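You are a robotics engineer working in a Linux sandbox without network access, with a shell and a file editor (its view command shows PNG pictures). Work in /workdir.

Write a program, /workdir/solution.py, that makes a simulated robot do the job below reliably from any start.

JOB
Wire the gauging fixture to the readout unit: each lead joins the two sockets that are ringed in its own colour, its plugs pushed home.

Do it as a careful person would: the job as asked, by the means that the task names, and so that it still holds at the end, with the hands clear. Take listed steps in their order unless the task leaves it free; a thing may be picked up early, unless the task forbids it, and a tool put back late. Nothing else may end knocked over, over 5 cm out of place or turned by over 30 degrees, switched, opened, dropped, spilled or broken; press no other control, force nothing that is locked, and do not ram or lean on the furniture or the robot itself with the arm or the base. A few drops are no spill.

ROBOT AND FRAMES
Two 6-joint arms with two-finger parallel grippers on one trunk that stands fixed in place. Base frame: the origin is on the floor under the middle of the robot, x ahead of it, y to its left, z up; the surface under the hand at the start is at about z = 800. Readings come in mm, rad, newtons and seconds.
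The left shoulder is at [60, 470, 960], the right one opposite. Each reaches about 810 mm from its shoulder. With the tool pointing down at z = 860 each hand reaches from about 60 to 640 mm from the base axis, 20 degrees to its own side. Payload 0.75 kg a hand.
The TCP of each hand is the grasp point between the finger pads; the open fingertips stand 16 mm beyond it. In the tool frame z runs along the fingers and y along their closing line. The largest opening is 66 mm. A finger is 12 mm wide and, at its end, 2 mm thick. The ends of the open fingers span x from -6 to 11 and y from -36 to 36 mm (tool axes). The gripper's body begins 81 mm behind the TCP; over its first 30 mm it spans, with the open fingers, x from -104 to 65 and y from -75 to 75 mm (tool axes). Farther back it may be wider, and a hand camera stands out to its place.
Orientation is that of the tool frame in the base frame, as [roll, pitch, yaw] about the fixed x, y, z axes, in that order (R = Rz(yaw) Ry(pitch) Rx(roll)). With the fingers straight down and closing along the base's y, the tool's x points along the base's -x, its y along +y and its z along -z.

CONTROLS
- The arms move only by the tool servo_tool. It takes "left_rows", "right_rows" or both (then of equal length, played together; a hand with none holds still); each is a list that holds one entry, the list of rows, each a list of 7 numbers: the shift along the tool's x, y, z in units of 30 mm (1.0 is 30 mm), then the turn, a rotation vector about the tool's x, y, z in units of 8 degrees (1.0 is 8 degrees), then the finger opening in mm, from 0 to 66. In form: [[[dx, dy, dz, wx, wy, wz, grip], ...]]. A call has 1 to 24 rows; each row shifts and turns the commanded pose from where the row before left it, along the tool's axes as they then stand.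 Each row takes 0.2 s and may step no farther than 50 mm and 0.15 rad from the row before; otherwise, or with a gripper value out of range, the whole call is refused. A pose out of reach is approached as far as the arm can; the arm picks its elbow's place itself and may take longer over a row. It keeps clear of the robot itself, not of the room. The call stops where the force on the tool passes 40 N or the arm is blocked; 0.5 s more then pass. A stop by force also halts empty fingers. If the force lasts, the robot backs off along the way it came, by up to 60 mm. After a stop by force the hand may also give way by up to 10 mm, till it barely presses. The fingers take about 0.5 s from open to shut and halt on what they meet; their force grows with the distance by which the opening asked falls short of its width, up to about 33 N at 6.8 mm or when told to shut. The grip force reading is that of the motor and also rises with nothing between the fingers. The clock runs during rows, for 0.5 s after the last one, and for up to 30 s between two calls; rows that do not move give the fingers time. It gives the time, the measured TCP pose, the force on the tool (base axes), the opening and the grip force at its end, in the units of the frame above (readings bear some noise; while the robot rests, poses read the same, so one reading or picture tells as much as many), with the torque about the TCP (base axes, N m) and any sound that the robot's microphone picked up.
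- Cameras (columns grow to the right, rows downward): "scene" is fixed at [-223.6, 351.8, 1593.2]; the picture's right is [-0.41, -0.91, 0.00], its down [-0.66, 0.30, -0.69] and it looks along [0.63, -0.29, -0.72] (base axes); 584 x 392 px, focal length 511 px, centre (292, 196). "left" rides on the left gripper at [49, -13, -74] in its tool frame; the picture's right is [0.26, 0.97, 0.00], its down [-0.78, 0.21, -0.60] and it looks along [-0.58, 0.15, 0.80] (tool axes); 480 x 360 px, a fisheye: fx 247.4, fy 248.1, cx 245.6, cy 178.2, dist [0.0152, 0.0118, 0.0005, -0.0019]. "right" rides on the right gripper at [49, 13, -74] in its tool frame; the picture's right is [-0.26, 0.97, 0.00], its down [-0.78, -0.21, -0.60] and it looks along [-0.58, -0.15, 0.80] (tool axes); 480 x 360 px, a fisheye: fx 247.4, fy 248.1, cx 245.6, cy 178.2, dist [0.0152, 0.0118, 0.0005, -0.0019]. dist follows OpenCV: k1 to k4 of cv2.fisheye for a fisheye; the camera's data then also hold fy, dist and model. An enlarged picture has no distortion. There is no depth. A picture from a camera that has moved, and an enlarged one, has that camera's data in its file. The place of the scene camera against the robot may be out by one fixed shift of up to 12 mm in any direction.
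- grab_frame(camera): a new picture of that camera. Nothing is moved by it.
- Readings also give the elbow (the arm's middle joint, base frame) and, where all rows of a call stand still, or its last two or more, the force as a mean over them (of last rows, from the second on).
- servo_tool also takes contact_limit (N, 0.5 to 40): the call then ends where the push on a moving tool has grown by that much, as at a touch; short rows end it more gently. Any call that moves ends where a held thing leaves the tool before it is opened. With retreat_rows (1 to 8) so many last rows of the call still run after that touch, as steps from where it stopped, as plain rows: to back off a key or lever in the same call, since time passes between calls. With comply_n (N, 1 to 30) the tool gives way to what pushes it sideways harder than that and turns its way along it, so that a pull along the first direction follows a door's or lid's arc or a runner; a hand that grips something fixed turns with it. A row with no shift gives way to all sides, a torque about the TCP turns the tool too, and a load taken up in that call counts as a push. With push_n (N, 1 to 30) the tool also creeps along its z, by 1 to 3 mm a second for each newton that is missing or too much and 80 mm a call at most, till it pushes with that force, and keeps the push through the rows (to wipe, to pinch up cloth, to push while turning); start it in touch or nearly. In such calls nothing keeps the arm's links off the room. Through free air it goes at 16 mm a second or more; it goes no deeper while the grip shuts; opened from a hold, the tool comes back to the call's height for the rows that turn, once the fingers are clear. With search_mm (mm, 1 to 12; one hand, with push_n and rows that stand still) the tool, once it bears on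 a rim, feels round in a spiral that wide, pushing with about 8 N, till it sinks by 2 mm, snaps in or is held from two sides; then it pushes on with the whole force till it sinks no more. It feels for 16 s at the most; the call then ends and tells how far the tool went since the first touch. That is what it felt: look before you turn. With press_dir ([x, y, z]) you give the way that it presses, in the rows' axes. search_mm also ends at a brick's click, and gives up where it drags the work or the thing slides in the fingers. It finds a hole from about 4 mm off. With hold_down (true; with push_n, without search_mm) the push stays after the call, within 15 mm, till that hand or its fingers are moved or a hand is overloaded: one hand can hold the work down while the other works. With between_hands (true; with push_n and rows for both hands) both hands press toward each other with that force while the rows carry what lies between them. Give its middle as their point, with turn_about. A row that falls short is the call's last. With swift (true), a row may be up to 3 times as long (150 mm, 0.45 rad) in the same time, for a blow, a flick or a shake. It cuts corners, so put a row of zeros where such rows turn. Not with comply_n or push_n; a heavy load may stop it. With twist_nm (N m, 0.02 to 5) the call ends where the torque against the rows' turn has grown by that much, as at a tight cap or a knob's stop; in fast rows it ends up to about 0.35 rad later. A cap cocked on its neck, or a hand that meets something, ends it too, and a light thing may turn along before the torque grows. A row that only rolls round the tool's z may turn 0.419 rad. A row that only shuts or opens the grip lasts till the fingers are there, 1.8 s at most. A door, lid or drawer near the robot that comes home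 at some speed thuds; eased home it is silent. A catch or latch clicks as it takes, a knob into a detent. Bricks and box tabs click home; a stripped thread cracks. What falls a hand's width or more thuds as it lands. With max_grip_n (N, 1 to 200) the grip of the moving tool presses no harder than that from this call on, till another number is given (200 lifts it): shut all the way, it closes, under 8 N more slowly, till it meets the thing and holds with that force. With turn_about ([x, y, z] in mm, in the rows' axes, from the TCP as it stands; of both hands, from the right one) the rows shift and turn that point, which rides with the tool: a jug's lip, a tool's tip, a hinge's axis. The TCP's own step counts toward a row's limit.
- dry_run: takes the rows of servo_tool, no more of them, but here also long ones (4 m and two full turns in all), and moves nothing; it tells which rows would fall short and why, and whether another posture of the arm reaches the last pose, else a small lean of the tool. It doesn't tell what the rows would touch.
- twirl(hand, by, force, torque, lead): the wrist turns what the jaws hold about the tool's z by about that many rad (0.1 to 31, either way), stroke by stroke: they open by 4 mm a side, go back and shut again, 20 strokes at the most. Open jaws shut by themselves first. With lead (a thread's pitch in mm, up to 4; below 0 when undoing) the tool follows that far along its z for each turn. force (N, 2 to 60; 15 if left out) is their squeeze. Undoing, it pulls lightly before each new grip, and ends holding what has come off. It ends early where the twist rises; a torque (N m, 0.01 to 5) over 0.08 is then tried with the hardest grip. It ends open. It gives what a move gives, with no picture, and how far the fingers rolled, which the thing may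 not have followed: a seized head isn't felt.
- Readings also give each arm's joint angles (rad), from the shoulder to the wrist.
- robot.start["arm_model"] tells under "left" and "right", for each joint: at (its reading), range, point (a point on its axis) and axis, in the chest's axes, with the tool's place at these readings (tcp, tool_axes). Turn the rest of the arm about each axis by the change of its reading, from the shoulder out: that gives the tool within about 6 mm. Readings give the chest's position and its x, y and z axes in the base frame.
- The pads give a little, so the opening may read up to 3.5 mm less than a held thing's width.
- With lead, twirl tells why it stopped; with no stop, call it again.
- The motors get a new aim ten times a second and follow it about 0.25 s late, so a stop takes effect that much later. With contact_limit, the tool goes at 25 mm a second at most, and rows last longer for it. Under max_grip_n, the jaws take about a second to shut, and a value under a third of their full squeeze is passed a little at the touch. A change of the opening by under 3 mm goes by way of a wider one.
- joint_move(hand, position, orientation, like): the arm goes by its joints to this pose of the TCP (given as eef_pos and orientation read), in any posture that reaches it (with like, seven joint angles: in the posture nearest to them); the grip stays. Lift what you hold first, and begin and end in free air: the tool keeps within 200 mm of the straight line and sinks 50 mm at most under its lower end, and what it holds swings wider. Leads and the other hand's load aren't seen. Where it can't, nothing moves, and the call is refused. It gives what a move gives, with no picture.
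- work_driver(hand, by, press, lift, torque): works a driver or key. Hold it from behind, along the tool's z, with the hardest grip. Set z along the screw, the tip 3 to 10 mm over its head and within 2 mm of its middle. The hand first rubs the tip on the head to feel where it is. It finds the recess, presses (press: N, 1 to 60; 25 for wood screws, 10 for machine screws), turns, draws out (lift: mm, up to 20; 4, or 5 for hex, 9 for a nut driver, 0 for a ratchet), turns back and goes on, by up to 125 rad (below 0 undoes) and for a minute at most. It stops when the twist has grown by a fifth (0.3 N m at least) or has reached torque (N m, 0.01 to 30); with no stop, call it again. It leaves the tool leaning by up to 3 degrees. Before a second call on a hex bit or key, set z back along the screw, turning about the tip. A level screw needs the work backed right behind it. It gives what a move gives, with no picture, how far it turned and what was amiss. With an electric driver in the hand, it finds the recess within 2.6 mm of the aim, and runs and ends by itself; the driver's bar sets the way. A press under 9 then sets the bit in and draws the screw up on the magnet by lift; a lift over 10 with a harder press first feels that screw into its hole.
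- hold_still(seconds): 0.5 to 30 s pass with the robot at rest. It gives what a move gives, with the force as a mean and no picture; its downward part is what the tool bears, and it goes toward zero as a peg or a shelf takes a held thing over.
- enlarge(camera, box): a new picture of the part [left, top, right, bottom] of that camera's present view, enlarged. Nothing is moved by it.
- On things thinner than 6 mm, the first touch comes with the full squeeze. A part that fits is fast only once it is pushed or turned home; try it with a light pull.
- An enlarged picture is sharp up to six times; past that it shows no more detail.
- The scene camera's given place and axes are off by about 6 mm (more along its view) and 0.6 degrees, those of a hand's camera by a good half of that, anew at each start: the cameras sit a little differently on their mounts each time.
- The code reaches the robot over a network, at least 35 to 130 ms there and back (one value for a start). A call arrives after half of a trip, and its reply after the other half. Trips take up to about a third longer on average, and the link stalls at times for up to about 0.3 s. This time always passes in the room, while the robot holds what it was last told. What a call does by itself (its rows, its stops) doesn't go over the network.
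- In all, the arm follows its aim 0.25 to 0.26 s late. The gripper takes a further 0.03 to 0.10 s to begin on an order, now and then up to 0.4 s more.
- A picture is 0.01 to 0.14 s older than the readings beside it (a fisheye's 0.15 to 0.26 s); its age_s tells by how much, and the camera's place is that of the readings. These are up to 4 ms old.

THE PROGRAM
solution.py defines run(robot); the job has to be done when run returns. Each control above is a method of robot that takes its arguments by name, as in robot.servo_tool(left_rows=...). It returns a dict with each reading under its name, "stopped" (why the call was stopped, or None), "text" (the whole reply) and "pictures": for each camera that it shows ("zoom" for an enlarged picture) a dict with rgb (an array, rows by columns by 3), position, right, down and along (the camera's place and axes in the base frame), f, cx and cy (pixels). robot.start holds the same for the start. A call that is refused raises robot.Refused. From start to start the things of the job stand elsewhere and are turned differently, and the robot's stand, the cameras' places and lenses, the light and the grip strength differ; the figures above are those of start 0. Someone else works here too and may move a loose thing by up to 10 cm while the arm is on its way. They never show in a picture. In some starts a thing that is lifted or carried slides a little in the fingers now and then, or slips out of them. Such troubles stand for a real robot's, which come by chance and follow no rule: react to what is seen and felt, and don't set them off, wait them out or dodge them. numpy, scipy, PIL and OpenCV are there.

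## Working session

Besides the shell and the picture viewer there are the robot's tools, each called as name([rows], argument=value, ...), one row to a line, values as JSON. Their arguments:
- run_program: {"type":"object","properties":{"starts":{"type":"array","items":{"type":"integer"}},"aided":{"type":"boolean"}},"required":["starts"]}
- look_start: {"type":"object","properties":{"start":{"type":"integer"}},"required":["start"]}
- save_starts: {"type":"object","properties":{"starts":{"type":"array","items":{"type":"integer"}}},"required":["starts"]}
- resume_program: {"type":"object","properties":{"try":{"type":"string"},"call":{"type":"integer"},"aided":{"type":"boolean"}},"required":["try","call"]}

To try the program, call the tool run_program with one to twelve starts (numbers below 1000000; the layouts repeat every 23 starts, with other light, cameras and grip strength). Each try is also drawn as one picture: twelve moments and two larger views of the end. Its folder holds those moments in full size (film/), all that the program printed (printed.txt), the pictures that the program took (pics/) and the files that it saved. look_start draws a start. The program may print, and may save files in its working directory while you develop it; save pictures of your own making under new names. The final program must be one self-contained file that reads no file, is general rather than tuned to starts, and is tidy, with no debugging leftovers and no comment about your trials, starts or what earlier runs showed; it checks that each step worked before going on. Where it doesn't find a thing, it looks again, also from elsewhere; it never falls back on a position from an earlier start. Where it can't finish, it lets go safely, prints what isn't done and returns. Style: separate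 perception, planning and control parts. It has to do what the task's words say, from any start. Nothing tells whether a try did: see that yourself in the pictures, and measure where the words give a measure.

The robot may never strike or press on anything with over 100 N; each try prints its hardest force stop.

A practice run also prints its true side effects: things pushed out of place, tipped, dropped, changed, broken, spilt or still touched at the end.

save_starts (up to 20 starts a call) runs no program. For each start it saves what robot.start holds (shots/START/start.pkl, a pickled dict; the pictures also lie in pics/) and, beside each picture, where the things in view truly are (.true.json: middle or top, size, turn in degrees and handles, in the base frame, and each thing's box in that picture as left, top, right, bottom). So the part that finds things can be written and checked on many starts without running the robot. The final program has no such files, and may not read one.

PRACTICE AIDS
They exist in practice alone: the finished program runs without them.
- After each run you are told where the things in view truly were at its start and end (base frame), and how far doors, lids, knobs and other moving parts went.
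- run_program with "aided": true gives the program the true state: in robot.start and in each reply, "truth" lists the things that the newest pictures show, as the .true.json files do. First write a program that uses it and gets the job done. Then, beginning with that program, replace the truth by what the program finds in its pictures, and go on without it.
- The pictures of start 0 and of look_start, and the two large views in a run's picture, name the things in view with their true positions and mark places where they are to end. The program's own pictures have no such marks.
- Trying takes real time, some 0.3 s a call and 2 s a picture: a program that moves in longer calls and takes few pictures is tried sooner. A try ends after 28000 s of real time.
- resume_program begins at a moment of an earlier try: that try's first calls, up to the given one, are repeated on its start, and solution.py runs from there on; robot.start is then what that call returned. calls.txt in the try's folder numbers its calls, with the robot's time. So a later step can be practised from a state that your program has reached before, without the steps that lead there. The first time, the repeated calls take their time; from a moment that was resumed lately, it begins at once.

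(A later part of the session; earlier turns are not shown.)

```bash
cd /workdir && for s in 487 510 533; do echo == $s; grep -v -e ' press ' -e ' settle ' -e 'socketed' -e 'find_held' -e ' fit ' -e learn -e ' enter ' -e snap runs/031_start$s/my.txt | cut -c1-210 | awk 'NR>4' | head -90; done
```

```text
== 487
 60 141.9 note_plugs -> [<g [ 356.2 -140.8  807.3] h-90 p1 s0.92> <b [ 417.8 -162.1  807.4] h-93 p1 s0.84>] 
 63 149.8 note_plugs -> [<g [ 353.7 -138.5  807. ] h-95 p-1 s0.70> <b [ 417.6 -160.7  806.9] h-93 p-1 s0.69> <y [ 361.9 -214.2  806.9] h-102 p-2 s0.66>] 
 66 157.2 note_plugs -> [<b [ 418.  -162.2  807.2] h-93 p-1 s0.97> <g [ 356.  -140.6  807. ] h-90 p-1 s0.93> <y [ 362.5 -216.7  806.8] h-100 p-1 s0.89>] 
 66 157.2 leads_in_the_way <y [ 361.9 -214.2  806.9] h-102 p-2 s0.66> -> set() 
 68 160.6 note_plugs -> [<y [ 362.4 -216.7  806.5] h-100 p-1 s0.95>] 
 68 160.6 close_in <y [ 361.9 -214.2  806.9] h-102 p-2 s0.66> readout 21.00 -> [<y [ 362.4 -216.7  806.5] h-100 p-1 s0.95> <G r o21 lean30 roll-0>] 
 72 166.1 take -> None <y [17.  -0.1 21.2] h-0 p31 s0.95>11.9
 74 170.1 line_up -> <I <y [18.3  0.1 22.3] h0 p30 s0.94> d[-0.   0.2  0.2] side[0.0, 0.0, 1.0]> 
 84 183.6 connect readout yellow -> None 
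 87 190.6 note_plugs -> [<g [ 356.2 -141.2  807.4] h-90 p2 s0.97> <b [ 417.8 -162.3  807.6] h-93 p1 s0.90>] 
 87 190.6 leads_in_the_way <b [ 418.  -162.2  807.2] h-93 p-1 s0.97> -> set() 
 89 194.1 note_plugs -> [<b [ 417.9 -162.2  806.5] h-94 p-1 s0.90>] 
 89 194.1 close_in <b [ 418.  -162.2  807.2] h-93 p-1 s0.97> readout 21.00 -> [<b [ 417.9 -162.2  806.5] h-94 p-1 s0.90> <G r o21 lean30 roll-6>] 
 93 199.6 take -> None <b [16.4  0.4 22.4] h-0 p31 s0.90>11.9
 96 206.8 line_up -> <I <b [17.7 -0.  22.9] h0 p30 s0.98> d[-0.   0.3  0.5] side[0.0, 0.0, 1.0]> 
106 220.2 connect readout blue -> None 
108 225.6 note_plugs -> [<g [ 356.2 -140.8  807.3] h-90 p1 s0.93>] 
111 233.6 note_plugs -> [<g [ 354.1 -138.6  807. ] h-95 p-1 s0.66>] 
114 241.3 note_plugs -> [<g [ 355.7 -140.3  807.2] h-91 p-1 s0.78>] 
117 249.7 note_plugs -> [<g [ 353.9 -138.7  807.2] h-95 p-0 s0.72>] 
120 257.7 note_plugs -> [<g [ 355.6 -139.9  807.2] h-91 p-1 s0.57>] 
123 265.6 note_plugs -> [<g [ 357.7 -140.7  807.4] h-87 p0 s0.78>] 
126 275.8 note_plugs -> [] 
129 282.7 note_plugs -> [] 
132 293.4 note_plugs -> [<b [411.8 352.9 807.1] h88 p-1 s0.66> <y [369.  283.5 807.1] h135 p-1 s0.57> <g [355.  382.8 807.2] h106 p-0 s0.44>] 
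134 296.0 note_plugs -> [<y [369.  283.9 806.8] h137 p-1 s0.70> <b [412.7 353.7 807.2] h86 p-0 s0.66> <g [359.8 384.  807.2] h93 p-0 s0.64> <r [473.4 456.  807.1] h84 p-1 s0.62>] 
136 298.5 note_plugs -> [<b [413.1 354.  807.6] h84 p1 s0.92> <g [360.4 384.4 807.1] h90 p-0 s0.82>] 
138 302.0 note_plugs -> [<b [412.7 353.9 807.3] h86 p0 s0.56>] 
140 306.4 note_plugs -> [<r [473.1 456.5 807.7] h82 p1 s0.79>] 
142 309.4 note_plugs -> [<r [472.3 456.1 807.5] h86 p1 s0.64> <y [369.7 283.3 807.2] h137 p-0 s0.43>] 
144 312.3 note_plugs -> [<b [413.1 354.1 807.5] h84 p1 s0.93> <g [360.1 384.6 807.5] h91 p1 s0.80> <y [369.6 285.6 807.2] h133 p-0 s0.72> <r [471.2 456.6 807.4] h87 p0 s0.62>] 
148 324.5 note_plugs -> [<r [473.2 456.4 807.5] h82 p-1 s0.87>] 
148 324.5 close_in <r [471.2 456.6 807.4] h87 p0 s0.62> fixture 21.00 -> [<r [473.2 456.4 807.5] h82 p-1 s0.87> <G l o21 lean30 roll0>] 
152 330.1 take -> None <r [18.2  0.8 21.6] h-0 p31 s0.87>11.9
152 330.1 hoist -> [[ 1.   0.4  0.7 -0.1  0.5 -1. ] [ 1.   0.3  1.  -0.1  0.6 -1. ] [ 0.8  0.1  1.5 -0.   1.1 -1. ]] left[array([ 407.6,  -55. , 1333.9]), array([ 407.7,  -35.4, 1248.8]), array([ 407.3,  144.5,
164 365.7 put_down -> None 
164 365.7 lay_anew readout red 21.00 -> None 
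167 374.5 note_plugs -> [<g [ 355.9 -140.4  807.2] h-91 p1 s0.92> <r [392.7  -8.9 807. ] h-37 p-2 s0.90>] 
172 392.2 note_plugs -> [<r [392.3  -8.5 807.7] h-37 p1 s0.87> <g [ 354.1 -139.2  807. ] h-94 p-1 s0.70>] 
172 392.2 leads_in_the_way <r [392.7  -8.9 807. ] h-37 p-2 s0.90> -> set() 
179 413.4 note_plugs -> [<r [393.4  -8.3 807. ] h-37 p0 s0.95>] 
179 413.4 close_in <r [392.7  -8.9 807. ] h-37 p-2 s0.90> readout 21.00 -> [<r [393.4  -8.3 807. ] h-37 p0 s0.95> <G r o21 lean30 roll-6>] 
184 420.4 take -> None <r [16.   1.2 22.2] h-1 p30 s0.95>11.9
186 423.6 line_up -> <I <r [16.9 -0.  23.2] h-0 p31 s1.00> d[-0.   0.   0.9] side[0.0, 0.0, 1.0]> 
196 436.1 connect readout red -> None 
198 441.7 note_plugs -> [<g [ 355.6 -139.3  806. ] h-92 p-2 s0.92>] 
198 441.7 close_in <g [ 354.1 -139.2  807. ] h-94 p-1 s0.70> readout 21.00 -> [<g [ 355.6 -139.3  806. ] h-92 p-2 s0.92> <G r o21 lean30 roll-0>] 
204 449.0 take -> None <g [17.3  0.1 24.7] h-0 p32 s0.92>11.9
207 455.2 line_up -> <I <g [18.5 -0.1 25.2] h-0 p30 s0.90> d[-0.   0.2  1.1] side[0.0, 0.0, 1.0]> 
218 468.4 connect readout green -> None 
222 482.0 note_plugs -> [<r [376.8 353.  807.6] h84 p0 s0.84> <g [361.4 366.3 807.2] h89 p0 s0.82> <b [416.4 353.6 807.5] h84 p0 s0.82>] 
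222 482.0 leads_in_the_way <b [413.1 354.1 807.5] h84 p1 s0.93> -> set() 
224 485.0 note_plugs -> [<r [376.7 352.7 807. ] h85 p-2 s0.89> <g [361.7 366.1 806.9] h89 p-0 s0.85> <b [416.8 353.4 806.9] h84 p-1 s0.85>] 
224 485.0 close_in <b [413.1 354.1 807.5] h84 p1 s0.93> fixture 21.00 -> [<b [416.8 353.4 806.9] h84 p-1 s0.85> <G l o21 lean30 roll0>] 
228 490.6 take -> None <b [16.   0.4 20.9] h-0 p31 s0.85>11.9
230 495.4 line_up -> <I <b [18.1  0.2 19.6] h0 p28 s0.82> d[-0.4  0.1  0. ] side[-0.41, 0.91, 0.0]> 
239 506.7 connect fixture blue -> None 
241 512.0 note_plugs -> [<g [361.8 366.5 807.5] h89 p1 s0.85> <r [375.1 353.3 807.6] h88 p1 s0.79>] 
241 512.0 leads_in_the_way <g [361.7 366.1 806.9] h89 p-0 s0.85> -> {'red', 'yellow'} 
243 514.2 note_plugs -> [<r [375.9 353.2 807.7] h86 p1 s0.85> <g [361.4 366.3 807.2] h89 p0 s0.79>] 
243 514.2 leads_in_the_way <r [375.1 353.3 807.6] h88 p1 s0.79> -> {'green'} 
245 517.2 note_plugs -> [<g [361.7 365.9 807.1] h89 p-1 s0.84> <r [376.7 352.7 806.9] h85 p-2 s0.82>] 
245 517.2 close_in <r [375.1 353.3 807.6] h88 p1 s0.79> fixture 21.00 -> [<r [376.7 352.7 806.9] h85 p-2 s0.82> <G l o16 lean30 roll0>] 
250 523.7 take -> None <r [17.8  0.6 21.6] h-0 p32 s0.82>11.9
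252 528.5 line_up -> <I <r [19.2  0.1 20.7] h0 p31 s1.00> d[0.1 0.1 0. ] side[-0.41, 0.91, 0.0]> 
260 538.6 connect fixture red -> None 
263 546.6 note_plugs -> [] 
264 546.6 note_plugs -> [<g [360.6 368.2 807.1] h85 p-1 s0.43>] 
264 546.6 close_in <y [369.6 285.6 807.2] h133 p-0 s0.72> fixture 21.00 -> [None None] 
267 556.1 note_plugs -> [<g [360.6 368.9 807.6] h86 p1 s0.95>] 
271 572.1 note_plugs -> [] 
274 579.0 note_plugs -> [<g [360.6 369.3 807.1] h86 p-0 s0.91>] 
277 585.6 note_plugs -> [] 
280 593.3 note_plugs -> [] 
282 598.4 note_plugs -> [] 
285 606.1 note_plugs -> [<g [361.3 370.1 807.5] h86 p1 s0.84>] 
288 614.4 note_plugs -> [] 
290 618.6 note_plugs -> [] 
293 629.5 note_plugs -> [] 
296 638.6 note_plugs -> [<g [358.9 368.7 807.5] h91 p1 s0.56>] 
299 650.4 note_plugs -> [] 
301 652.9 note_plugs -> [] 
303 656.0 note_plugs -> [] 
310 677.4 pull_out readout <y [490.1  44.2 830.1] h0 p0 s0.00> left ->  [12.2, 65.6]
310 677.4 hoist -> [[ 0.3 -0.2  1.1 -0.   1.4 -1.8] [ 0.4 -0.1  1.2 -0.   1.6 -1.8] [ 0.8  0.   1.5 -0.   1.1 -1.8]] left[array([ 409.4,  355.5, 1335.3]), array([ 410.3,  335. , 1249.2]), array([ 411. ,  153.6,
311 682.9    ! servo_tool  pop
318 706.9 line_up SETBACK the plug slipped out
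318 706.9 lay_anew SETBACK the plug slipped out
324 725.8 note_plugs -> [<g [360.5 368.8 807.5] h86 p1 s0.89>] 
328 741.8 note_plugs -> [<y [474.  228.5 806.9] h72 p-1 s0.71> <g [359.3 368.2 807.2] h90 p-0 s0.59>] 
== 510
 60 142.9 note_plugs -> [<g [ 354.3 -140.5  806.8] h-92 p1 s0.92> <b [ 416.6 -162.   807. ] h-93 p1 s0.92>] 
 63 150.6 note_plugs -> [<g [ 353.1 -139.2  806.6] h-94 p-0 s0.77> <b [ 416.5 -161.   806.6] h-92 p-1 s0.70> <y [ 360.3 -214.7  806.3] h-101 p-2 s0.66>] 
 66 158.1 note_plugs -> [<b [ 416.8 -162.   806.7] h-94 p-0 s0.93> <g [ 354.8 -140.5  806.6] h-91 p-0 s0.91> <y [ 361.  -216.2  806.6] h-100 p0 s0.85>] 
 66 158.1 leads_in_the_way <y [ 360.3 -214.7  806.3] h-101 p-2 s0.66> -> set() 
 68 161.7 note_plugs -> [<y [ 360.4 -216.4  806.3] h-101 p-1 s0.92>] 
 68 161.7 close_in <y [ 360.3 -214.7  806.3] h-101 p-2 s0.66> readout 21.00 -> [<y [ 360.4 -216.4  806.3] h-101 p-1 s0.92> <G r o21 lean30 roll0>] 
 72 167.4 take -> None <y [16.  -0.7 20.3] h-0 p31 s0.92>11.7
 75 174.0 line_up -> <I <y [17.7  0.2 21. ] h0 p30 s0.96> d[ 0.  -0.5 -0. ] side[0.0, -0.26, 0.97]> 
 86 188.8 connect readout yellow -> None 
 89 195.5 note_plugs -> [<g [ 354.7 -140.5  807. ] h-90 p1 s0.98> <b [ 416.5 -162.   807.2] h-93 p1 s0.97>] 
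 89 195.5 leads_in_the_way <b [ 416.8 -162.   806.7] h-94 p-0 s0.93> -> set() 
 91 198.7 note_plugs -> [<b [ 416.7 -162.   806.2] h-93 p-1 s0.90>] 
 91 198.7 close_in <b [ 416.8 -162.   806.7] h-94 p-0 s0.93> readout 21.00 -> [<b [ 416.7 -162.   806.2] h-93 p-1 s0.90> <G r o21 lean30 roll-6>] 
 96 205.4 take -> None <b [17.6 -0.1 22.6] h-1 p31 s0.90>11.7
 99 212.6 line_up -> <I <b [18.6 -0.1 22.7] h-0 p30 s0.94> d[ 0.  -0.7  0.4] side[0.0, 0.0, 1.0]> 
109 225.8 connect readout blue -> None 
111 231.2 note_plugs -> [<g [ 354.6 -140.5  806.9] h-91 p1 s1.00>] 
114 239.3 note_plugs -> [<g [ 352.8 -139.   806.8] h-94 p0 s0.66>] 
117 247.0 note_plugs -> [<g [ 354.9 -140.5  806.8] h-90 p0 s0.78>] 
120 255.4 note_plugs -> [<g [ 353.1 -138.9  806.8] h-92 p-0 s0.67>] 
123 263.4 note_plugs -> [<g [ 355.  -139.7  806.7] h-90 p-1 s0.78>] 
126 271.4 note_plugs -> [<g [ 354.  -139.2  807. ] h-91 p1 s0.84>] 
129 281.4 note_plugs -> [] 
132 288.3 note_plugs -> [] 
135 299.1 note_plugs -> [<g [358.9 383.6 806.9] h95 p0 s0.64> <b [407.8 353.5 806.6] h87 p-1 s0.64> <y [382.5 300.3 806.7] h112 p-0 s0.54>] 
137 301.9 note_plugs -> [<y [382.  300.6 806.7] h114 p-0 s0.77> <b [408.5 354.2 806.7] h85 p-0 s0.70> <g [359.2 383.8 806.5] h94 p-1 s0.69> <r [474.7 455.1 806.9] h79 p-0 s0.61>] 
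139 304.4 note_plugs -> [<b [409.  354.8 807.2] h84 p1 s0.90> <g [360.5 384.6 806.7] h91 p0 s0.80>] 
141 308.0 note_plugs -> [<b [407.7 354.5 806.9] h86 p0 s0.57> <y [385.2 301.  807.1] h112 p1 s0.46>] 
143 312.5 note_plugs -> [<r [474.7 456.2 807.2] h79 p1 s0.80>] 
145 315.5 note_plugs -> [<r [474.6 455.3 806.8] h79 p-0 s0.59>] 
147 318.8 note_plugs -> [<b [409.1 354.7 807. ] h83 p1 s0.95> <r [474.9 455.9 807.1] h78 p1 s0.79> <g [359.9 384.4 806.9] h91 p1 s0.77> <y [382.9 301.7 806.7] h113 p-0 s0.71>] 
151 331.7 note_plugs -> [<r [475.2 455.3 806.7] h79 p-0 s0.95>] 
151 331.7 close_in <r [474.9 455.9 807.1] h78 p1 s0.79> fixture 21.00 -> [<r [475.2 455.3 806.7] h79 p-0 s0.95> <G l o21 lean30 roll0>] 
155 337.4 take -> None <r [18.2  0.4 21.3] h-0 p31 s0.95>11.7
155 337.4 hoist -> [[ 1.   0.4  0.8 -0.   0.5 -1.1] [ 1.   0.3  1.  -0.   0.6 -1.1] [ 0.8  0.1  1.5 -0.   1.1 -1.1]] left[array([ 405.6,  -56.2, 1334. ]), array([ 405.9,  -36.6, 1248.9]), array([ 406.2,  142.8,
167 372.6 put_down -> None 
167 372.6 lay_anew readout red 21.00 -> None 
171 383.7 note_plugs -> [<g [ 354.8 -140.6  807. ] h-90 p1 s0.93>] 
174 391.9 note_plugs -> [<g [ 352.7 -138.8  806.7] h-95 p-0 s0.67>] 
177 399.7 note_plugs -> [<g [ 354.4 -140.4  806.8] h-91 p-0 s0.81>] 
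180 408.0 note_plugs -> [<g [ 351.7 -139.   806.7] h-97 p-0 s0.64>] 
183 416.0 note_plugs -> [<g [ 355.4 -139.9  806.8] h-89 p-0 s0.72>] 
186 423.8 note_plugs -> [<g [ 354.1 -138.9  806.9] h-91 p1 s0.86>] 
189 434.2 note_plugs -> [] 
192 441.1 note_plugs -> [] 
195 452.2 note_plugs -> [<y [368.1 238.6 807. ] h55 p1 s0.75> <b [408.8 356.2 806.8] h80 p-0 s0.64> <g [359.6 383.5 806.9] h94 p0 s0.61>] 
197 455.1 note_plugs -> [<y [368.1 237.5 807.2] h54 p2 s0.86> <g [358.9 383.9 806.6] h94 p-1 s0.70> <b [409.4 356.8 806.5] h79 p-1 s0.70>] 
199 457.6 note_plugs -> [<b [410.3 356.9 807.2] h76 p1 s0.92> <g [360.4 384.3 806.6] h91 p0 s0.80> <r [427.6 315.4 806.9] h39 p-1 s0.61>] 
201 461.4 note_plugs -> [<r [426.5 318.2 806.7] h13 p-1 s0.59> <b [408.9 356.6 806.8] h80 p0 s0.56>] 
203 466.0 note_plugs -> [] 
205 469.0 note_plugs -> [<y [367.4 237.6 807.3] h54 p2 s0.76>] 
207 472.0 note_plugs -> [<b [410.3 356.9 806.9] h76 p-0 s0.93> <g [359.7 384.4 807. ] h91 p1 s0.79>] 
211 486.9 note_plugs -> [<b [409.8 356.3 806.4] h77 p-1 s0.95>] 
212 486.9 note_plugs -> [<b [409.8 356.7 807.5] h77 p2 s0.82> <g [360.5 384.1 806.2] h90 p-1 s0.80>] 
212 486.9 close_in <r [426.5 318.2 806.7] h13 p-1 s0.59> fixture 21.00 -> [None None] 
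214 492.1 note_plugs -> [<b [409.9 357.3 807.2] h77 p1 s0.92> <g [361.  384.6 806.8] h89 p1 s0.87> <y [367.9 235.9 807. ] h55 p1 s0.71> <r [427.5 315.9 806.8] h41 p-1 s0.67>] 
216 496.3 note_plugs -> [<b [410.2 356.4 806.7] h77 p-0 s0.90>] 
217 496.3 note_plugs -> [<y [368.2 236.9 807. ] h55 p2 s0.76> <g [360.1 383.6 806.4] h92 p-1 s0.74> <b [410.  356.3 806.7] h77 p-1 s0.74>] 
217 496.3 close_in <r [427.5 315.9 806.8] h41 p-1 s0.67> fixture 21.00 -> [None None] 
219 501.4 note_plugs -> [<r [345.3   9.7 807.1] h-47 p1 s0.56>] 
221 504.9 note_plugs -> [<b [410.3 357.2 806.7] h76 p-1 s0.93> <g [360.9 384.8 806.7] h89 p0 s0.91> <y [367.9 234.8 807.1] h55 p1 s0.71> <r [426.9 314.5 806.5] h45 p-2 s0.50>] 
223 509.3 note_plugs -> [<b [410.1 356.5 806.6] h77 p-0 s0.87>] 
224 509.3 note_plugs -> [<b [410.  356.5 807.1] h77 p0 s0.72> <y [369.1 236.2 807.1] h53 p0 s0.71> <g [360.  383.7 806.4] h92 p-1 s0.70>] 
224 509.3 close_in <r [426.9 314.5 806.5] h45 p-2 s0.50> fixture 21.00 -> [None None] 
226 513.9 note_plugs -> [] 
228 518.8 note_plugs -> [<g [360.9 384.9 806.8] h89 p-0 s0.86> <b [410.4 357.4 806.8] h76 p-0 s0.83> <r [407.7 286.5 806.8] h-121 p-1 s0.43>] 
231 527.7 note_plugs -> [] 
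232 527.7 note_plugs -> [<g [360.2 384.7 806.6] h90 p0 s0.82> <r [426.3 314.5 806.9] h36 p-1 s0.50>] 
235 538.7 note_plugs -> [<b [410.  356.6 806.7] h77 p-0 s0.92>] 
236 538.7 note_plugs -> [<g [359.8 383.8 806.4] h92 p-1 s0.77> <b [409.8 356.6 807. ] h77 p0 s0.75>] 
236 538.7 close_in <r [407.7 286.5 806.8] h-121 p-1 s0.43> fixture 21.00 -> [None None] 
240 553.7 note_plugs -> [<y [367.6 239.7 807. ] h55 p0 s0.74> <r [345.9  14.1 807. ] h-39 p1 s0.59> <b [409.1 355.9 806.7] h78 p-1 s0.57>] 
243 562.5 note_plugs -> [<g [361.4 384.5 807.1] h88 p1 s0.95>] 
245 565.3 note_plugs -> [<y [367.4 236.8 807.3] h54 p2 s0.72> <r [429.  313.4 806.7] h20 p-1 s0.48>] 
247 570.3 note_plugs -> [<b [410.  356.7 806.6] h76 p-0 s0.95>] 
248 570.3 note_plugs -> [<b [409.7 356.8 807.3] h77 p1 s0.77> <g [360.3 384.1 806.4] h91 p-1 s0.75>] 
248 570.3 close_in <r [429.  313.4 806.7] h20 p-1 s0.48> fixture 21.00 -> [None None] 
251 581.3 note_plugs -> [<y [367.6 241.2 807. ] h54 p1 s0.69>] 
254 590.7 note_plugs -> [] 
257 598.9 note_plugs -> [<b [408.9 356.6 806.8] h80 p-0 s0.61>] 
260 610.1 note_plugs -> [<g [ 354.5 -139.3  806.8] h-91 p1 s0.85>] 
262 612.6 note_plugs -> [] 
264 615.9 note_plugs -> [<g [ 353.8 -139.   806.9] h-91 p1 s0.74>] 
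264 615.9 lay_anew SETBACK neither of its plugs was seen where the fingers can reach it
269 634.1 note_plugs -> [<r [348.9  15.4 807.2] h-31 p1 s0.70>] 
269 634.1 leads_in_the_way <r [345.9  14.1 807. ] h-39 p1 s0.59> -> set() 
274 652.1 note_plugs -> [<r [350.2  14.9 808.5] h-27 p4 s0.56>] 
276 654.6 note_plugs -> [<r [350.1  14.9 807.5] h-28 p2 s0.56>] 
276 654.6 close_in <r [345.9  14.1 807. ] h-39 p1 s0.59> readout 17.00 -> [<r [350.1  14.9 807.5] h-28 p2 s0.56> <G r o17 lean30 roll0>] 
281 661.6 take -> None <r [18.3  0.1 19.9] h-1 p27 s0.56>11.7
== 533
 80 207.1 note_plugs -> [<g [ 357.3 -141.1  808.4] h-91 p0 s0.80> <b [ 419.3 -162.4  808.8] h-93 p0 s0.75>] 
 83 215.0 note_plugs -> [<g [ 356.4 -140.1  808.2] h-92 p-0 s0.72> <b [ 418.9 -161.5  808.5] h-93 p0 s0.66> <y [ 364.2 -215.1  807.9] h-101 p-2 s0.51>] 
 86 222.5 note_plugs -> [<b [ 418.8 -163.2  808.8] h-93 p0 s0.88> <g [ 357.  -141.4  808. ] h-90 p-2 s0.86> <y [ 362.7 -217.2  808.2] h-102 p-0 s0.74>] 
 86 222.5 leads_in_the_way <y [ 364.2 -215.1  807.9] h-101 p-2 s0.51> -> set() 
 88 225.9 note_plugs -> [<y [ 363.7 -217.2  808. ] h-100 p-1 s0.92>] 
 88 225.9 close_in <y [ 364.2 -215.1  807.9] h-101 p-2 s0.51> readout 21.00 -> [<y [ 363.7 -217.2  808. ] h-100 p-1 s0.92> <G r o21 lean30 roll-0>] 
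 92 231.8 take -> None <y [17.2 -0.7 21.3] h-0 p31 s0.92>11.5
 95 238.8 line_up -> <I <y [17.2  0.3 22.2] h1 p29 s0.92> d[ 0.  -0.1 -0.1] side[0.0, -0.26, 0.97]> 
104 251.4 connect readout yellow -> None 
107 258.1 note_plugs -> [<g [ 357.4 -141.7  808.6] h-90 p1 s0.89> <b [ 419.3 -162.9  808.7] h-94 p0 s0.79>] 
107 258.1 leads_in_the_way <b [ 418.8 -163.2  808.8] h-93 p0 s0.88> -> set() 
109 261.3 note_plugs -> [<b [ 419.4 -162.7  808.3] h-93 p0 s0.92>] 
109 261.3 close_in <b [ 418.8 -163.2  808.8] h-93 p0 s0.88> readout 21.00 -> [<b [ 419.4 -162.7  808.3] h-93 p0 s0.92> <G r o21 lean30 roll-6>] 
115 269.5 take -> None <b [15.9 -1.3 21.5] h-1 p31 s0.92>11.2
118 276.9 line_up -> <I <b [15.4 -0.1 22.7] h-0 p32 s0.96> d[ 0.  -0.   0.1] side[0.0, 0.0, 1.0]> 
130 292.4 connect readout blue -> None 
132 297.9 note_plugs -> [<g [ 357.7 -141.2  808.5] h-90 p0 s0.84>] 
135 305.8 note_plugs -> [<g [ 356.4 -140.   808.2] h-93 p-0 s0.70>] 
138 313.6 note_plugs -> [] 
141 321.8 note_plugs -> [<g [ 356.  -139.2  808.4] h-94 p-0 s0.67>] 
144 329.9 note_plugs -> [] 
147 337.7 note_plugs -> [<g [ 356.8 -141.3  808.7] h-90 p1 s0.76>] 
150 347.9 note_plugs -> [] 
153 354.8 note_plugs -> [] 
156 365.5 note_plugs -> [<g [364.8 382.1 808.6] h87 p0 s0.54> <b [412.1 351.1 808.7] h87 p1 s0.44>] 
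158 368.3 note_plugs -> [<g [363.2 382.2 808.1] h91 p-1 s0.72> <b [413.6 351.6 808.4] h84 p-0 s0.69> <y [386.6 297.6 808.3] h111 p-0 s0.59> <r [478.5 452.4 808.5] h76 p-0 s0.56>] 
160 371.1 note_plugs -> [<b [413.9 353.3 808.9] h83 p1 s0.80> <g [363.1 383.3 808.5] h92 p0 s0.79>] 
162 374.9 note_plugs -> [<b [411.1 351.2 808.4] h90 p-0 s0.57>] 
164 379.1 note_plugs -> [<g [364.2 384.5 808.2] h90 p-2 s0.91> <r [478.9 455.2 808.8] h76 p1 s0.74>] 
166 382.2 note_plugs -> [<r [478.3 452.8 808.4] h77 p-0 s0.51>] 
168 385.2 note_plugs -> [<r [479.  454.2 808.7] h76 p1 s0.72> <b [415.5 353.4 808.7] h82 p1 s0.60> <y [387.2 298.8 808.2] h107 p-1 s0.60> <g [362.4 382.6 808.6] h96 p0 s0.48>] 
172 398.3 note_plugs -> [<r [479.1 454.6 808.4] h75 p-0 s0.95>] 
172 398.3 close_in <r [479.  454.2 808.7] h76 p1 s0.72> fixture 21.00 -> [<r [479.1 454.6 808.4] h75 p-0 s0.95> <G l o21 lean30 roll-0>] 
176 404.1 take -> None <r [18.1 -0.9 21.1] h-0 p31 s0.95>11.5
176 404.1 hoist -> [[ 1.   0.4  0.7 -0.1  0.6 -1.1] [ 1.   0.3  1.  -0.1  0.6 -1.1] [ 0.8  0.1  1.5 -0.   1.1 -1.1]] left[array([ 406.5,  -58.4, 1333.7]), array([ 406.5,  -38.4, 1248.7]), array([ 406. ,  141.3,
188 440.3 put_down -> None 
188 440.3 lay_anew readout red 21.00 -> None 
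191 449.2 note_plugs -> [<g [ 357.4 -141.   808.4] h-91 p0 s0.79>] 
194 457.1 note_plugs -> [<r [360.6  12.6 809.1] h-16 p4 s0.88> <g [ 356.1 -140.1  808.1] h-93 p-1 s0.74>] 
199 474.0 note_plugs -> [<r [361.3  12.8 808.8] h-16 p1 s0.77> <g [ 357.1 -139.8  808.7] h-91 p1 s0.69> <y [367.5 232.2 808.7] h66 p1 s0.57>] 
199 474.0 leads_in_the_way <r [360.6  12.6 809.1] h-16 p4 s0.88> -> set() 
204 494.2 note_plugs -> [<r [361.5  12.6 810.2] h-15 p5 s0.92>] 
204 494.2 close_in <r [360.6  12.6 809.1] h-16 p4 s0.88> readout 21.00 -> [<r [361.5  12.6 810.2] h-15 p5 s0.92> <G r o21 lean30 roll0>] 
208 500.1 take -> None <r [18.1 -0.6 20.2] h0 p25 s0.92>11.4
210 503.4 line_up -> <I <r [17.3 -0.1 19.8] h-0 p23 s0.98> d[-0.   0.1 -0.8] side[0.0, 0.0, 1.0]> 
220 517.0 connect readout red -> None 
222 521.8 note_plugs -> [<g [ 357.4 -141.2  807.7] h-91 p-0 s0.92>] 
222 521.8 close_in <g [ 357.1 -139.8  808.7] h-91 p1 s0.69> readout 21.00 -> [<g [ 357.4 -141.2  807.7] h-91 p-0 s0.92> <G r o21 lean30 roll0>] 
226 527.5 take -> None <g [18.1 -0.6 22.8] h0 p30 s0.92>11.5
228 532.8 line_up -> <I <g [17.9  0.1 23.2] h1 p29 s0.92> d[-0.   0.1 -0.7] side[0.0, 0.0, 1.0]> 
238 545.6 connect readout green -> None 
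242 559.7 note_plugs -> [<b [418.6 352.6 808.9] h83 p1 s0.85> <g [365.9 367.2 808.7] h88 p0 s0.79> <r [383.4 352.4 808.8] h76 p0 s0.74> <y [373.7 233.2 808.1] h68 p-3 s0.60>] 
242 559.7 leads_in_the_way <b [415.5 353.4 808.7] h82 p1 s0.60> -> set() 
244 562.7 note_plugs -> [<r [383.  352.1 807.9] h76 p-3 s0.93> <b [418.5 352.4 808.5] h83 p-0 s0.90> <g [365.9 367.2 807.8] h87 p-0 s0.87>] 
244 562.7 close_in <b [415.5 353.4 808.7] h82 p1 s0.60> fixture 21.00 -> [<b [418.5 352.4 808.5] h83 p-0 s0.90> <G l o21 lean30 roll-0>] 
248 568.7 take -> None <b [17.3  1.3 20.7] h0 p30 s0.90>11.5
250 574.0 line_up -> <I <b [15.  -0.2 20.2] h-0 p29 s0.88> d[ 0.  -0.3  0. ] side[-0.59, 0.81, 0.0]> 
258 585.0 connect fixture blue -> None 
260 590.6 note_plugs -> [<r [382.6 352.6 808.8] h77 p0 s0.87> <g [365.8 367.5 808.5] h88 p1 s0.77> <y [375.8 233.2 808.1] h64 p-2 s0.64>] 
260 590.6 leads_in_the_way <g [365.9 367.2 807.8] h87 p-0 s0.87> -> {'red'} 
262 593.2 note_plugs -> [<r [382.8 352.2 808.8] h77 p1 s0.79> <g [365.8 366.9 808.6] h88 p-0 s0.75> <y [375.4 233.6 808. ] h66 p-3 s0.69>] 
262 593.2 leads_in_the_way <r [382.6 352.6 808.8] h77 p0 s0.87> -> set() 
264 596.4 note_plugs -> [<r [382.9 351.8 807.6] h77 p-3 s0.90> <g [366.  366.9 807.8] h87 p-1 s0.85>] 
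264 596.4 close_in <r [382.6 352.6 808.8] h77 p0 s0.87> fixture 21.00 -> [<r [382.9 351.8 807.6] h77 p-3 s0.90> <G l o16 lean30 roll0>] 
268 602.6 take -> None <r [16.5  0.1 21.3] h-0 p34 s0.90>11.5
270 607.4 line_up -> <I <r [14.3 -0.2 19.7] h-1 p30 s0.98> d[-0.2  0.1  0. ] side[-0.41, 0.91, 0.0]> 
277 616.9 connect fixture red -> None 
280 624.1 note_plugs -> [<g [365.  366.9 807.8] h88 p-0 s0.92>] 
280 624.1 close_in <g [365.9 367.2 807.8] h87 p-0 s0.87> fixture 21.00 -> [<g [365.  366.9 807.8] h88 p-0 s0.92> <G l o21 lean30 roll-0>] 
284 630.0 take -> None <g [17.6  0.1 20.6] h0 p30 s0.92>11.5
287 638.0 line_up -> <I <g [16.1  0.1 20.1] h1 p29 s0.94> d[ 0.3 -0.1  0. ] side[-0.99, -0.11, 0.0]> 
297 653.7 connect fixture green -> None 
300 662.3 note_plugs -> [<y [370.4 238.8 808.1] h69 p0 s0.79>] 
300 662.3 close_in <y [375.4 233.6 808. ] h66 p-3 s0.69> fixture 21.00 -> [<y [370.4 238.8 808.1] h69 p0 s0.79> <G l o21 lean30 roll0>] 
304 668.5 take -> None <y [18.1 -0.6 21.5] h-0 p30 s0.79>11.5
307 677.5 line_up -> <I <y [15.7  0.1 21.4] h0 p30 s0.80> d[ 1.1 -0.   0. ] side[-0.99, -0.11, 0.0]> 
318 697.0 connect fixture yellow -> None 
320 700.6 inspect fixture -> None []
324 713.8 inspect readout -> None []
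326 723.4 cpu 40
```

View /workdir/runs/031_start510/film.png

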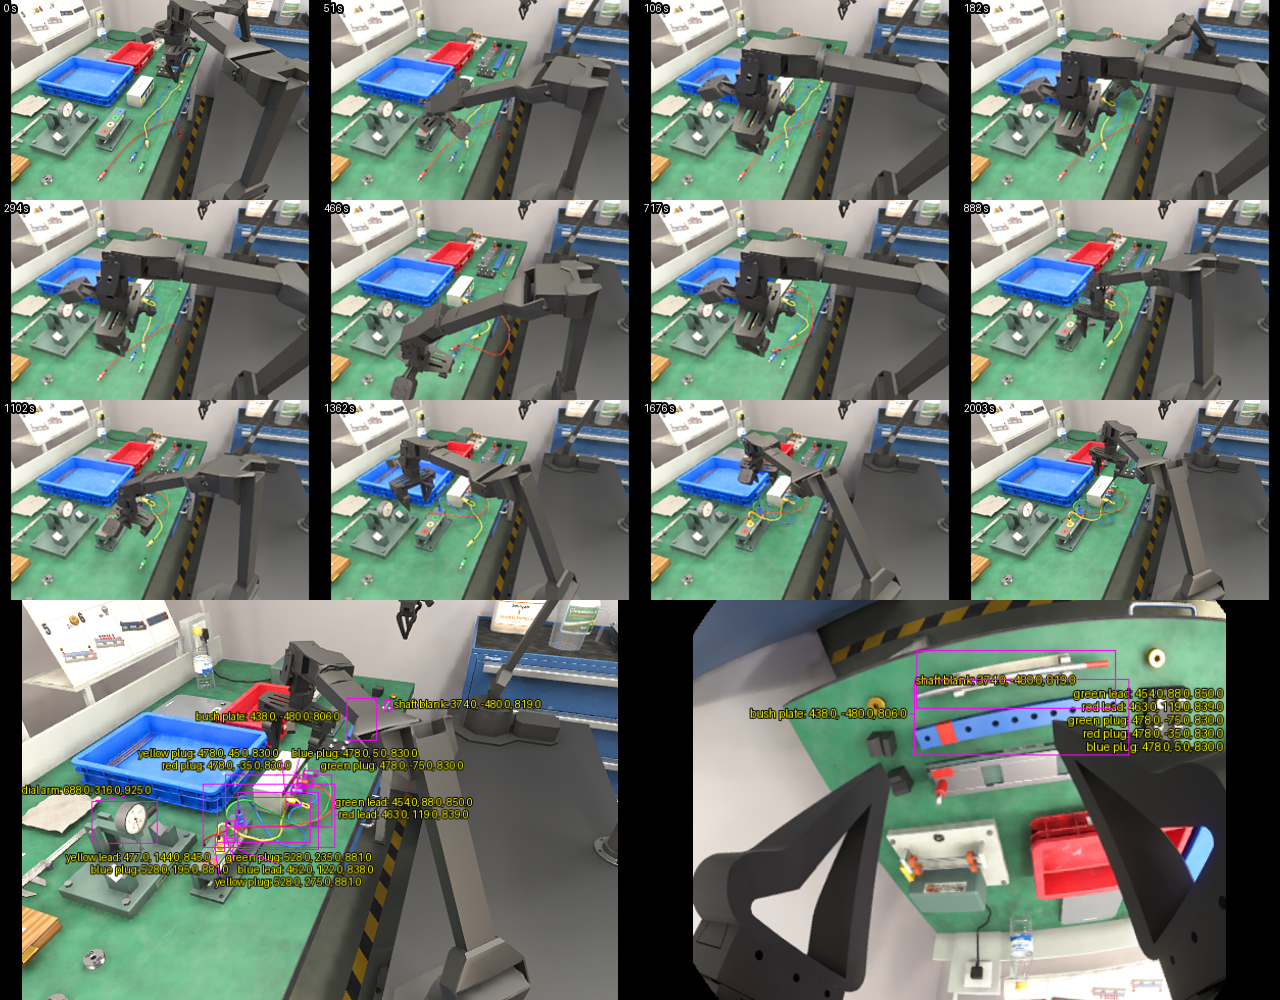

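```bash
cd /workdir && grep -v -e ' press ' -e ' settle ' -e 'socketed' -e 'find_held' -e ' fit ' -e learn -e ' enter ' -e snap -e 'note_plugs -> \[\]' runs/031_start510/my.txt | cut -c1-190 | awk '$1>280' | head -70; echo; echo ==487;  grep -v -e ' press ' -e ' settle ' -e 'socketed' -e 'find_held' -e ' fit ' -e learn -e ' enter ' -e snap -e 'note_plugs -> \[\]' runs/031_start487/my.txt | cut -c1-190 | awk '$1>305' | head -80; cat dev/mr.py
```

```text
281 661.6 take -> None <r [18.3  0.1 19.9] h-1 p27 s0.56>11.7
285 666.8 line_up -> <I <r [21.6  0.2 16.6] h1 p15 s0.98> d[0. 0. 0.] side[0.0, 0.0, 1.0]> 
295 680.0 connect readout red -> None 
297 684.9 note_plugs -> [<g [ 354.4 -140.6  806. ] h-91 p-1 s0.92>] 
297 684.9 close_in <g [ 353.8 -139.   806.9] h-91 p1 s0.74> readout 21.00 -> [<g [ 354.4 -140.6  806. ] h-91 p-1 s0.92> <G r o21 lean30 roll0>] 
301 690.6 take -> None <g [18.2  0.  21.3] h0 p31 s0.92>11.7
303 696.1 line_up -> <I <g [19.9  0.1 21.8] h0 p30 s0.94> d[ 0.  -0.6  0.9] side[0.0, 0.0, 1.0]> 
312 707.9 connect readout green -> None 
316 721.6 note_plugs -> [<g [361.7 368.4 806.7] h89 p0 s0.84> <b [410.2 356.9 807. ] h76 p0 s0.79> <r [422.1 319.9 806.4] h15 p-1 s0.75> <y [375.2 243.8 806.3] h57 p-3 s0.74>] 
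316 721.6 leads_in_the_way <b [408.9 356.6 806.8] h80 p-0 s0.61> -> set() 
318 724.6 note_plugs -> [<g [362.  368.4 806.6] h88 p-0 s0.89> <b [410.5 357.  806.5] h76 p-0 s0.85>] 
318 724.6 close_in <b [408.9 356.6 806.8] h80 p-0 s0.61> fixture 21.00 -> [<b [410.5 357.  806.5] h76 p-0 s0.85> <G l o16 lean30 roll0>] 
324 732.5 take -> None <b [16.8  0.7 21.7] h0 p30 s0.85>11.7
326 737.8 line_up -> <I <b [17.3  0.4 20.5] h1 p28 s0.78> d[ 0.7 -0.2  0. ] side[-0.59, 0.81, 0.0]> 
335 752.4 connect fixture blue -> None 
337 758.0 note_plugs -> [<g [361.9 368.8 806.8] h88 p1 s0.92> <y [373.6 276.6 807.1] h76 p2 s0.83>] 
337 758.0 leads_in_the_way <g [362.  368.4 806.6] h88 p-0 s0.89> -> {'yellow'} 
339 761.0 note_plugs -> [<y [373.9 275.3 806.7] h75 p-0 s0.84>] 
339 761.0 leads_in_the_way <y [373.6 276.6 807.1] h76 p2 s0.83> -> {'red', 'green'} 
342 766.4 close_in <r [422.1 319.9 806.4] h15 p-1 s0.75> fixture 21.00 -> [None None] 
344 771.1 note_plugs -> [<g [362.3 368.5 806.9] h88 p1 s0.93> <y [374.8 276.  807.1] h73 p2 s0.81>] 
347 778.4 note_plugs -> [<y [374.9 275.5 806.7] h74 p0 s0.87> <g [360.5 368.3 806.7] h92 p-1 s0.74>] 
350 785.8 note_plugs -> [<g [362.5 368.5 806.6] h87 p-0 s0.84> <y [374.8 276.  806.9] h73 p0 s0.74>] 
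352 791.2 note_plugs -> [<g [360.8 367.4 806.6] h91 p-1 s0.67> <y [374.4 274.8 806.7] h75 p-1 s0.64>] 
355 798.4 note_plugs -> [<g [362.1 369.  806.7] h87 p-0 s0.79>] 
357 803.5 note_plugs -> [<y [373.1 274.2 806.5] h78 p-1 s0.52>] 
362 814.7 note_plugs -> [<y [375.6 274.9 806.9] h72 p1 s0.84>] 
365 824.9 note_plugs -> [<y [373.6 273.7 806.7] h78 p-1 s0.52>] 
384 882.5 pull_out SETBACK the fingers did not get beside the plug
384 882.5 lay_anew SETBACK the fingers did not get beside the plug
386 888.0 note_plugs -> [<g [362.3 368.7 807. ] h87 p1 s0.92> <y [374.7 276.1 807.2] h73 p2 s0.72>] 
389 895.7 note_plugs -> [<y [374.8 275.4 806.6] h74 p-0 s0.92> <g [360.7 368.1 806.6] h92 p-1 s0.74>] 
392 903.1 note_plugs -> [<g [362.2 368.5 806.7] h87 p0 s0.90> <y [374.6 276.2 807. ] h74 p1 s0.71>] 
394 908.5 note_plugs -> [<g [361.  367.1 806.6] h91 p-1 s0.67>] 
399 920.8 note_plugs -> [<y [374.9 274.1 806.9] h72 p0 s0.57>] 
404 931.9 note_plugs -> [<y [375.6 275.  806.8] h73 p0 s0.83>] 
407 942.0 note_plugs -> [<y [373.4 273.6 806.7] h79 p-0 s0.51>] 
444 1046.7 note_plugs -> [<y [373.6 274.1 806.6] h77 p-1 s0.56>] 
446 1049.8 note_plugs -> [<y [374.5 274.6 807. ] h75 p0 s0.69>] 
450 1066.7 note_plugs -> [<y [374.8 275.6 806.5] h74 p-0 s0.85> <g [360.5 368.  806.6] h92 p-1 s0.70>] 
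452 1069.0 note_plugs -> [<g [361.9 368.8 806.9] h88 p1 s0.85>] 
455 1074.0 note_plugs -> [<g [361.8 367.7 807.3] h91 p2 s0.59>] 
459 1081.7 note_plugs -> [<y [375.4 275.4 806.8] h72 p1 s0.72>] 
461 1084.6 note_plugs -> [<g [361.6 368.5 807. ] h86 p1 s0.79> <y [375.5 276.1 806.9] h72 p1 s0.79>] 
461 1084.6 lay_anew SETBACK neither of its plugs was seen where the fingers can reach it
464 1095.5 note_plugs -> [<g [362.1 368.5 806.9] h88 p1 s0.93> <y [374.6 275.9 807.1] h73 p2 s0.83>] 
467 1103.3 note_plugs -> [<y [374.7 275.3 806.5] h74 p-0 s0.87> <g [360.8 368.1 806.6] h91 p-1 s0.75>] 
470 1110.9 note_plugs -> [<g [362.2 368.6 806.6] h87 p-0 s0.91> <y [374.4 276.2 807. ] h74 p1 s0.72>] 
472 1116.3 note_plugs -> [<g [361.1 367.7 806.6] h91 p-1 s0.67>] 
475 1123.4 note_plugs -> [<g [362.3 368.6 806.7] h87 p-0 s0.78>] 
477 1128.6 note_plugs -> [<y [373.4 274.4 806.3] h77 p-2 s0.61>] 
482 1139.6 note_plugs -> [<y [375.6 275.4 806.9] h72 p1 s0.81>] 
485 1149.4 note_plugs -> [<y [373.  273.3 806.6] h80 p-1 s0.54>] 
522 1253.9 note_plugs -> [<y [373.5 273.7 806.4] h76 p-1 s0.51>] 
524 1256.9 note_plugs -> [<y [374.3 275.  806.8] h75 p-0 s0.66>] 
528 1273.7 note_plugs -> [<y [374.8 275.4 806.6] h74 p-0 s0.82> <g [359.9 368.  806.4] h93 p-1 s0.72>] 
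530 1276.2 note_plugs -> [<g [362.  368.6 806.8] h88 p1 s0.87>] 
533 1281.1 note_plugs -> [<g [360.4 367.9 807.2] h94 p1 s0.64>] 
537 1288.6 note_plugs -> [<y [375.5 275.3 806.8] h73 p0 s0.71>] 
539 1291.5 note_plugs -> [<g [361.3 368.6 806.9] h87 p1 s0.78> <y [375.  275.9 806.9] h74 p0 s0.76>] 
539 1291.5 lay_anew SETBACK neither of its plugs was seen where the fingers can reach it
542 1302.4 note_plugs -> [<g [362.4 368.6 806.9] h88 p1 s0.95> <y [374.9 276.  807. ] h73 p2 s0.79>] 
545 1310.0 note_plugs -> [<y [374.9 275.3 806.7] h74 p0 s0.92> <g [360.6 368.1 806.7] h92 p-0 s0.74>] 
548 1317.4 note_plugs -> [<g [362.2 368.6 806.7] h87 p-0 s0.91> <y [374.1 276.5 807. ] h75 p1 s0.67>] 
550 1322.7 note_plugs -> [<g [360.4 367.4 806.6] h92 p-1 s0.66> <y [373.8 275.2 806.3] h76 p-2 s0.59>] 
555 1334.9 note_plugs -> [<y [372.9 274.  806.6] h76 p-1 s0.56>] 
560 1345.8 note_plugs -> [<y [375.6 275.  806.9] h72 p1 s0.84>] 
563 1355.7 note_plugs -> [<y [373.5 273.9 806.7] h79 p-0 s0.52>] 
600 1460.5 note_plugs -> [<y [374.3 273.7 806.7] h74 p-1 s0.51>] 
602 1463.8 note_plugs -> [<y [374.  274.3 806.6] h75 p-1 s0.69>] 

==487
310 677.4 pull_out readout <y [490.1  44.2 830.1] h0 p0 s0.00> left ->  [12.2, 65.6]
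310 677.4 hoist -> [[ 0.3 -0.2  1.1 -0.   1.4 -1.8] [ 0.4 -0.1  1.2 -0.   1.6 -1.8] [ 0.8  0.   1.5 -0.   1.1 -1.8]] left[array([ 409.4,  355.5, 1335.3]), array([ 410.3,  335. , 1249.2]), ar
311 682.9    ! servo_tool  pop
318 706.9 line_up SETBACK the plug slipped out
318 706.9 lay_anew SETBACK the plug slipped out
324 725.8 note_plugs -> [<g [360.5 368.8 807.5] h86 p1 s0.89>] 
328 741.8 note_plugs -> [<y [474.  228.5 806.9] h72 p-1 s0.71> <g [359.3 368.2 807.2] h90 p-0 s0.59>] 
331 747.1 note_plugs -> [<r [449.7 162.  807. ] h67 p-1 s0.50>] 
331 747.1 close_in <y [474.  228.5 806.9] h72 p-1 s0.71> fixture 21.00 -> [None None] 
333 752.3 note_plugs -> [<g [360.4 369.5 807.1] h86 p-0 s0.91> <y [472.9 229.9 807.2] h75 p-0 s0.71>] 
335 757.0 note_plugs -> [<y [473.7 228.2 806.9] h73 p0 s0.62>] 
335 757.0 close_in <y [472.9 229.9 807.2] h75 p-0 s0.71> fixture 21.00 -> [<y [473.7 228.2 806.9] h73 p0 s0.62> <G l o21 lean30 roll-0>] 
339 762.9 take -> None <y [16.5  0.4 21. ] h-0 p30 s0.62>11.9
342 771.7 line_up -> <I <y [18.8  0.4 21.2] h2 p32 s0.84> d[-0.1  0.4  0. ] side[-0.95, -0.31, 0.0]> 
351 784.3 connect fixture yellow -> None 
354 792.4 note_plugs -> [<g [360.7 368.6 806.9] h86 p-1 s0.85>] 
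354 792.4 close_in <g [361.7 366.1 806.9] h89 p-0 s0.85> fixture 21.00 -> [<g [360.7 368.6 806.9] h86 p-1 s0.85> <G l o21 lean30 roll-0>] 
358 798.0 take -> None <g [16.   2.1 20.7] h0 p31 s0.85>11.6
361 805.8 line_up -> <I <g [17.8  0.1 19.9] h0 p30 s0.80> d[0.4 0.  0. ] side[-0.99, -0.11, 0.0]> 
369 818.9 connect fixture green -> None 
371 822.4 inspect fixture -> None [('readout', 'yellow')]
378 842.4 inspect readout -> None [('readout', 'yellow'), ('readout', 'red')]
403 907.4 note_plugs -> [<y [483.5  60.4 806.9] h62 p-1 s0.53>] 
406 918.4 note_plugs -> [<y [485.9  59.7 807.2] h37 p-0 s0.59>] 
406 918.4 leads_in_the_way <y [483.5  60.4 806.9] h62 p-1 s0.53> -> set() 
409 929.1 note_plugs -> [<y [483.4  59.9 807.3] h52 p-1 s0.44>] 
416 950.2 close_in <y [483.5  60.4 806.9] h62 p-1 s0.53> readout 21.00 -> [None None] 
428 994.5 note_plugs -> [<y [485.5  57.1 807.3] h34 p0 s0.45>] 
430 997.3 note_plugs -> [<y [485.7  59.9 807.1] h39 p-0 s0.59>] 
430 997.3 leads_in_the_way <y [485.5  57.1 807.3] h34 p0 s0.45> -> {'blue'} 
436 1016.0 close_in <y [485.5  57.1 807.3] h34 p0 s0.45> readout 21.00 -> [None None] 
441 1035.2 note_plugs -> [<y [485.7  59.5 807.2] h36 p-0 s0.57>] 
441 1035.2 leads_in_the_way <y [485.7  59.9 807.1] h39 p-0 s0.59> -> {'green'} 
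447 1055.0 note_plugs -> [<y [483.9  59.8 807. ] h45 p-2 s0.51>] 
447 1055.0 close_in <y [485.7  59.9 807.1] h39 p-0 s0.59> readout 21.00 -> [<y [483.9  59.8 807. ] h45 p-2 s0.51> <G r o21 lean21 roll18>] 
451 1060.0 take SETBACK the fingers did not get beside the plug
453 1063.0    ! servo_tool out of reach 
453 1063.0 leads_in_the_way SETBACK a move was stopped: out of reach
459 1082.3 leads_in_the_way <y [483.9  59.8 807. ] h45 p-2 s0.51> -> set() 
466 1102.4 note_plugs -> [<y [483.7  60.7 807. ] h50 p-0 s0.52>] 
466 1102.4 close_in <y [483.9  59.8 807. ] h45 p-2 s0.51> readout 17.00 -> [<y [483.7  60.7 807. ] h50 p-0 s0.52> <G r o17 lean20 roll24>] 
472 1110.5 take -> None <y [17.9  0.5 21.5] h0 p23 s0.52>11.6
474 1113.7 line_up SETBACK the plug cannot go in as it is held
477 1121.3    ! servo_tool  pop
479 1123.8 put_down -> None 
481 1127.8 note_plugs -> [<y [ 379.4 -172.8  807. ] h-4 p0 s0.85>] 
481 1127.8 leads_in_the_way <y [ 382.1 -172.4  817. ] h-0 p-0 s0.84> -> set() 
483 1131.5 note_plugs -> [<y [ 379.  -172.8  807.3] h-3 p0 s0.93>] 
483 1131.5 close_in <y [ 382.1 -172.4  817. ] h-0 p-0 s0.84> readout 25.00 -> [<y [ 379.  -172.8  807.3] h-3 p0 s0.93> <G r o25 lean30 roll-0>] 
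488 1137.7 take -> None <y [17.3 -0.7 20.3] h-1 p29 s0.93>11.9
490 1142.6 line_up -> <I <y [19.1 -0.  21.4] h-0 p29 s0.94> d[ 0.  -0.3  1.3] side[0.0, -0.26, 0.97]> 
503 1159.5 connect readout yellow -> None 
507 1167.1    ! servo_tool  pop
507 1167.1 pull_out readout <r [488.1 -35.8 830.1] h0 p0 s0.00> right ->  [65.3, 11.6]
509 1168.3 line_up -> <I <r [19.9 -0.3 25.2] h-0 p36 s0.94> d[-0.   0.5  1.7] side[0.0, 0.0, 1.0]> 
521 1183.8 connect readout red -> None 
529 1206.1 inspect fixture -> None [('fixture', 'yellow')]
533 1219.8 inspect readout -> None [('fixture', 'yellow')]
544 1256.7 note_plugs -> [<y [451.6 238.2 807.4] h145 p1 s0.72>] 
546 1262.1 note_plugs -> [<y [452.  236.5 807.1] h145 p-1 s0.95>] 
546 1262.1 close_in <y [451.6 238.2 807.4] h145 p1 s0.72> fixture 21.00 -> [<y [452.  236.5 807.1] h145 p-1 s0.95> <G l o21 lean6 roll18>] 
550 1267.9 take -> None <y [18.2 -0.2 15.5] h-0 p7 s0.95>11.6
553 1275.9 line_up SETBACK the plug cannot go in as it is held
558 1288.6 put_down -> None 
560 1292.8 note_plugs -> [<y [432.7 354.5 807. ] h-174 p0 s0.95>] 
560 1292.8 close_in <y [431.9 356.5 809.6] h-179 p-0 s0.80> fixture 21.00 -> [<y [432.7 354.5 807. ] h-174 p0 s0.95> <G l o21 lean14 roll-6>] 
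564 1298.5 take -> None <y [18.8  0.6 16.6] h0 p14 s0.95>11.9
567 1306.6 line_up -> <I <y [18.2  0.2 17.5] h0 p16 s0.96> d[0. 0. 0.] side[-0.99, -0.11, 0.0]> 
578 1322.2 connect fixture yellow -> None 
580 1326.5 inspect fixture -> None []
584 1339.6 inspect readout -> None []
586 1349.1 cpu 80
import sys; sys.path.insert(0,'/workdir/dev')
from replay import *
ims=[];names=[]
for a in sys.argv[1:]:
    run,ns=a.split(':'); ns=list(map(int,ns.split(','))); L,cal,Ps=load(run,lambda n:n in ns)
    for n in ns: ims.append(draw(Ps[n])); names.append(run.split('start')[1]+':'+str(n))
montage(ims,min(len(ims),3 if len(ims)<7 else 4),'/workdir/view/a.png',names,1 if len(ims)<7 else .8)
```

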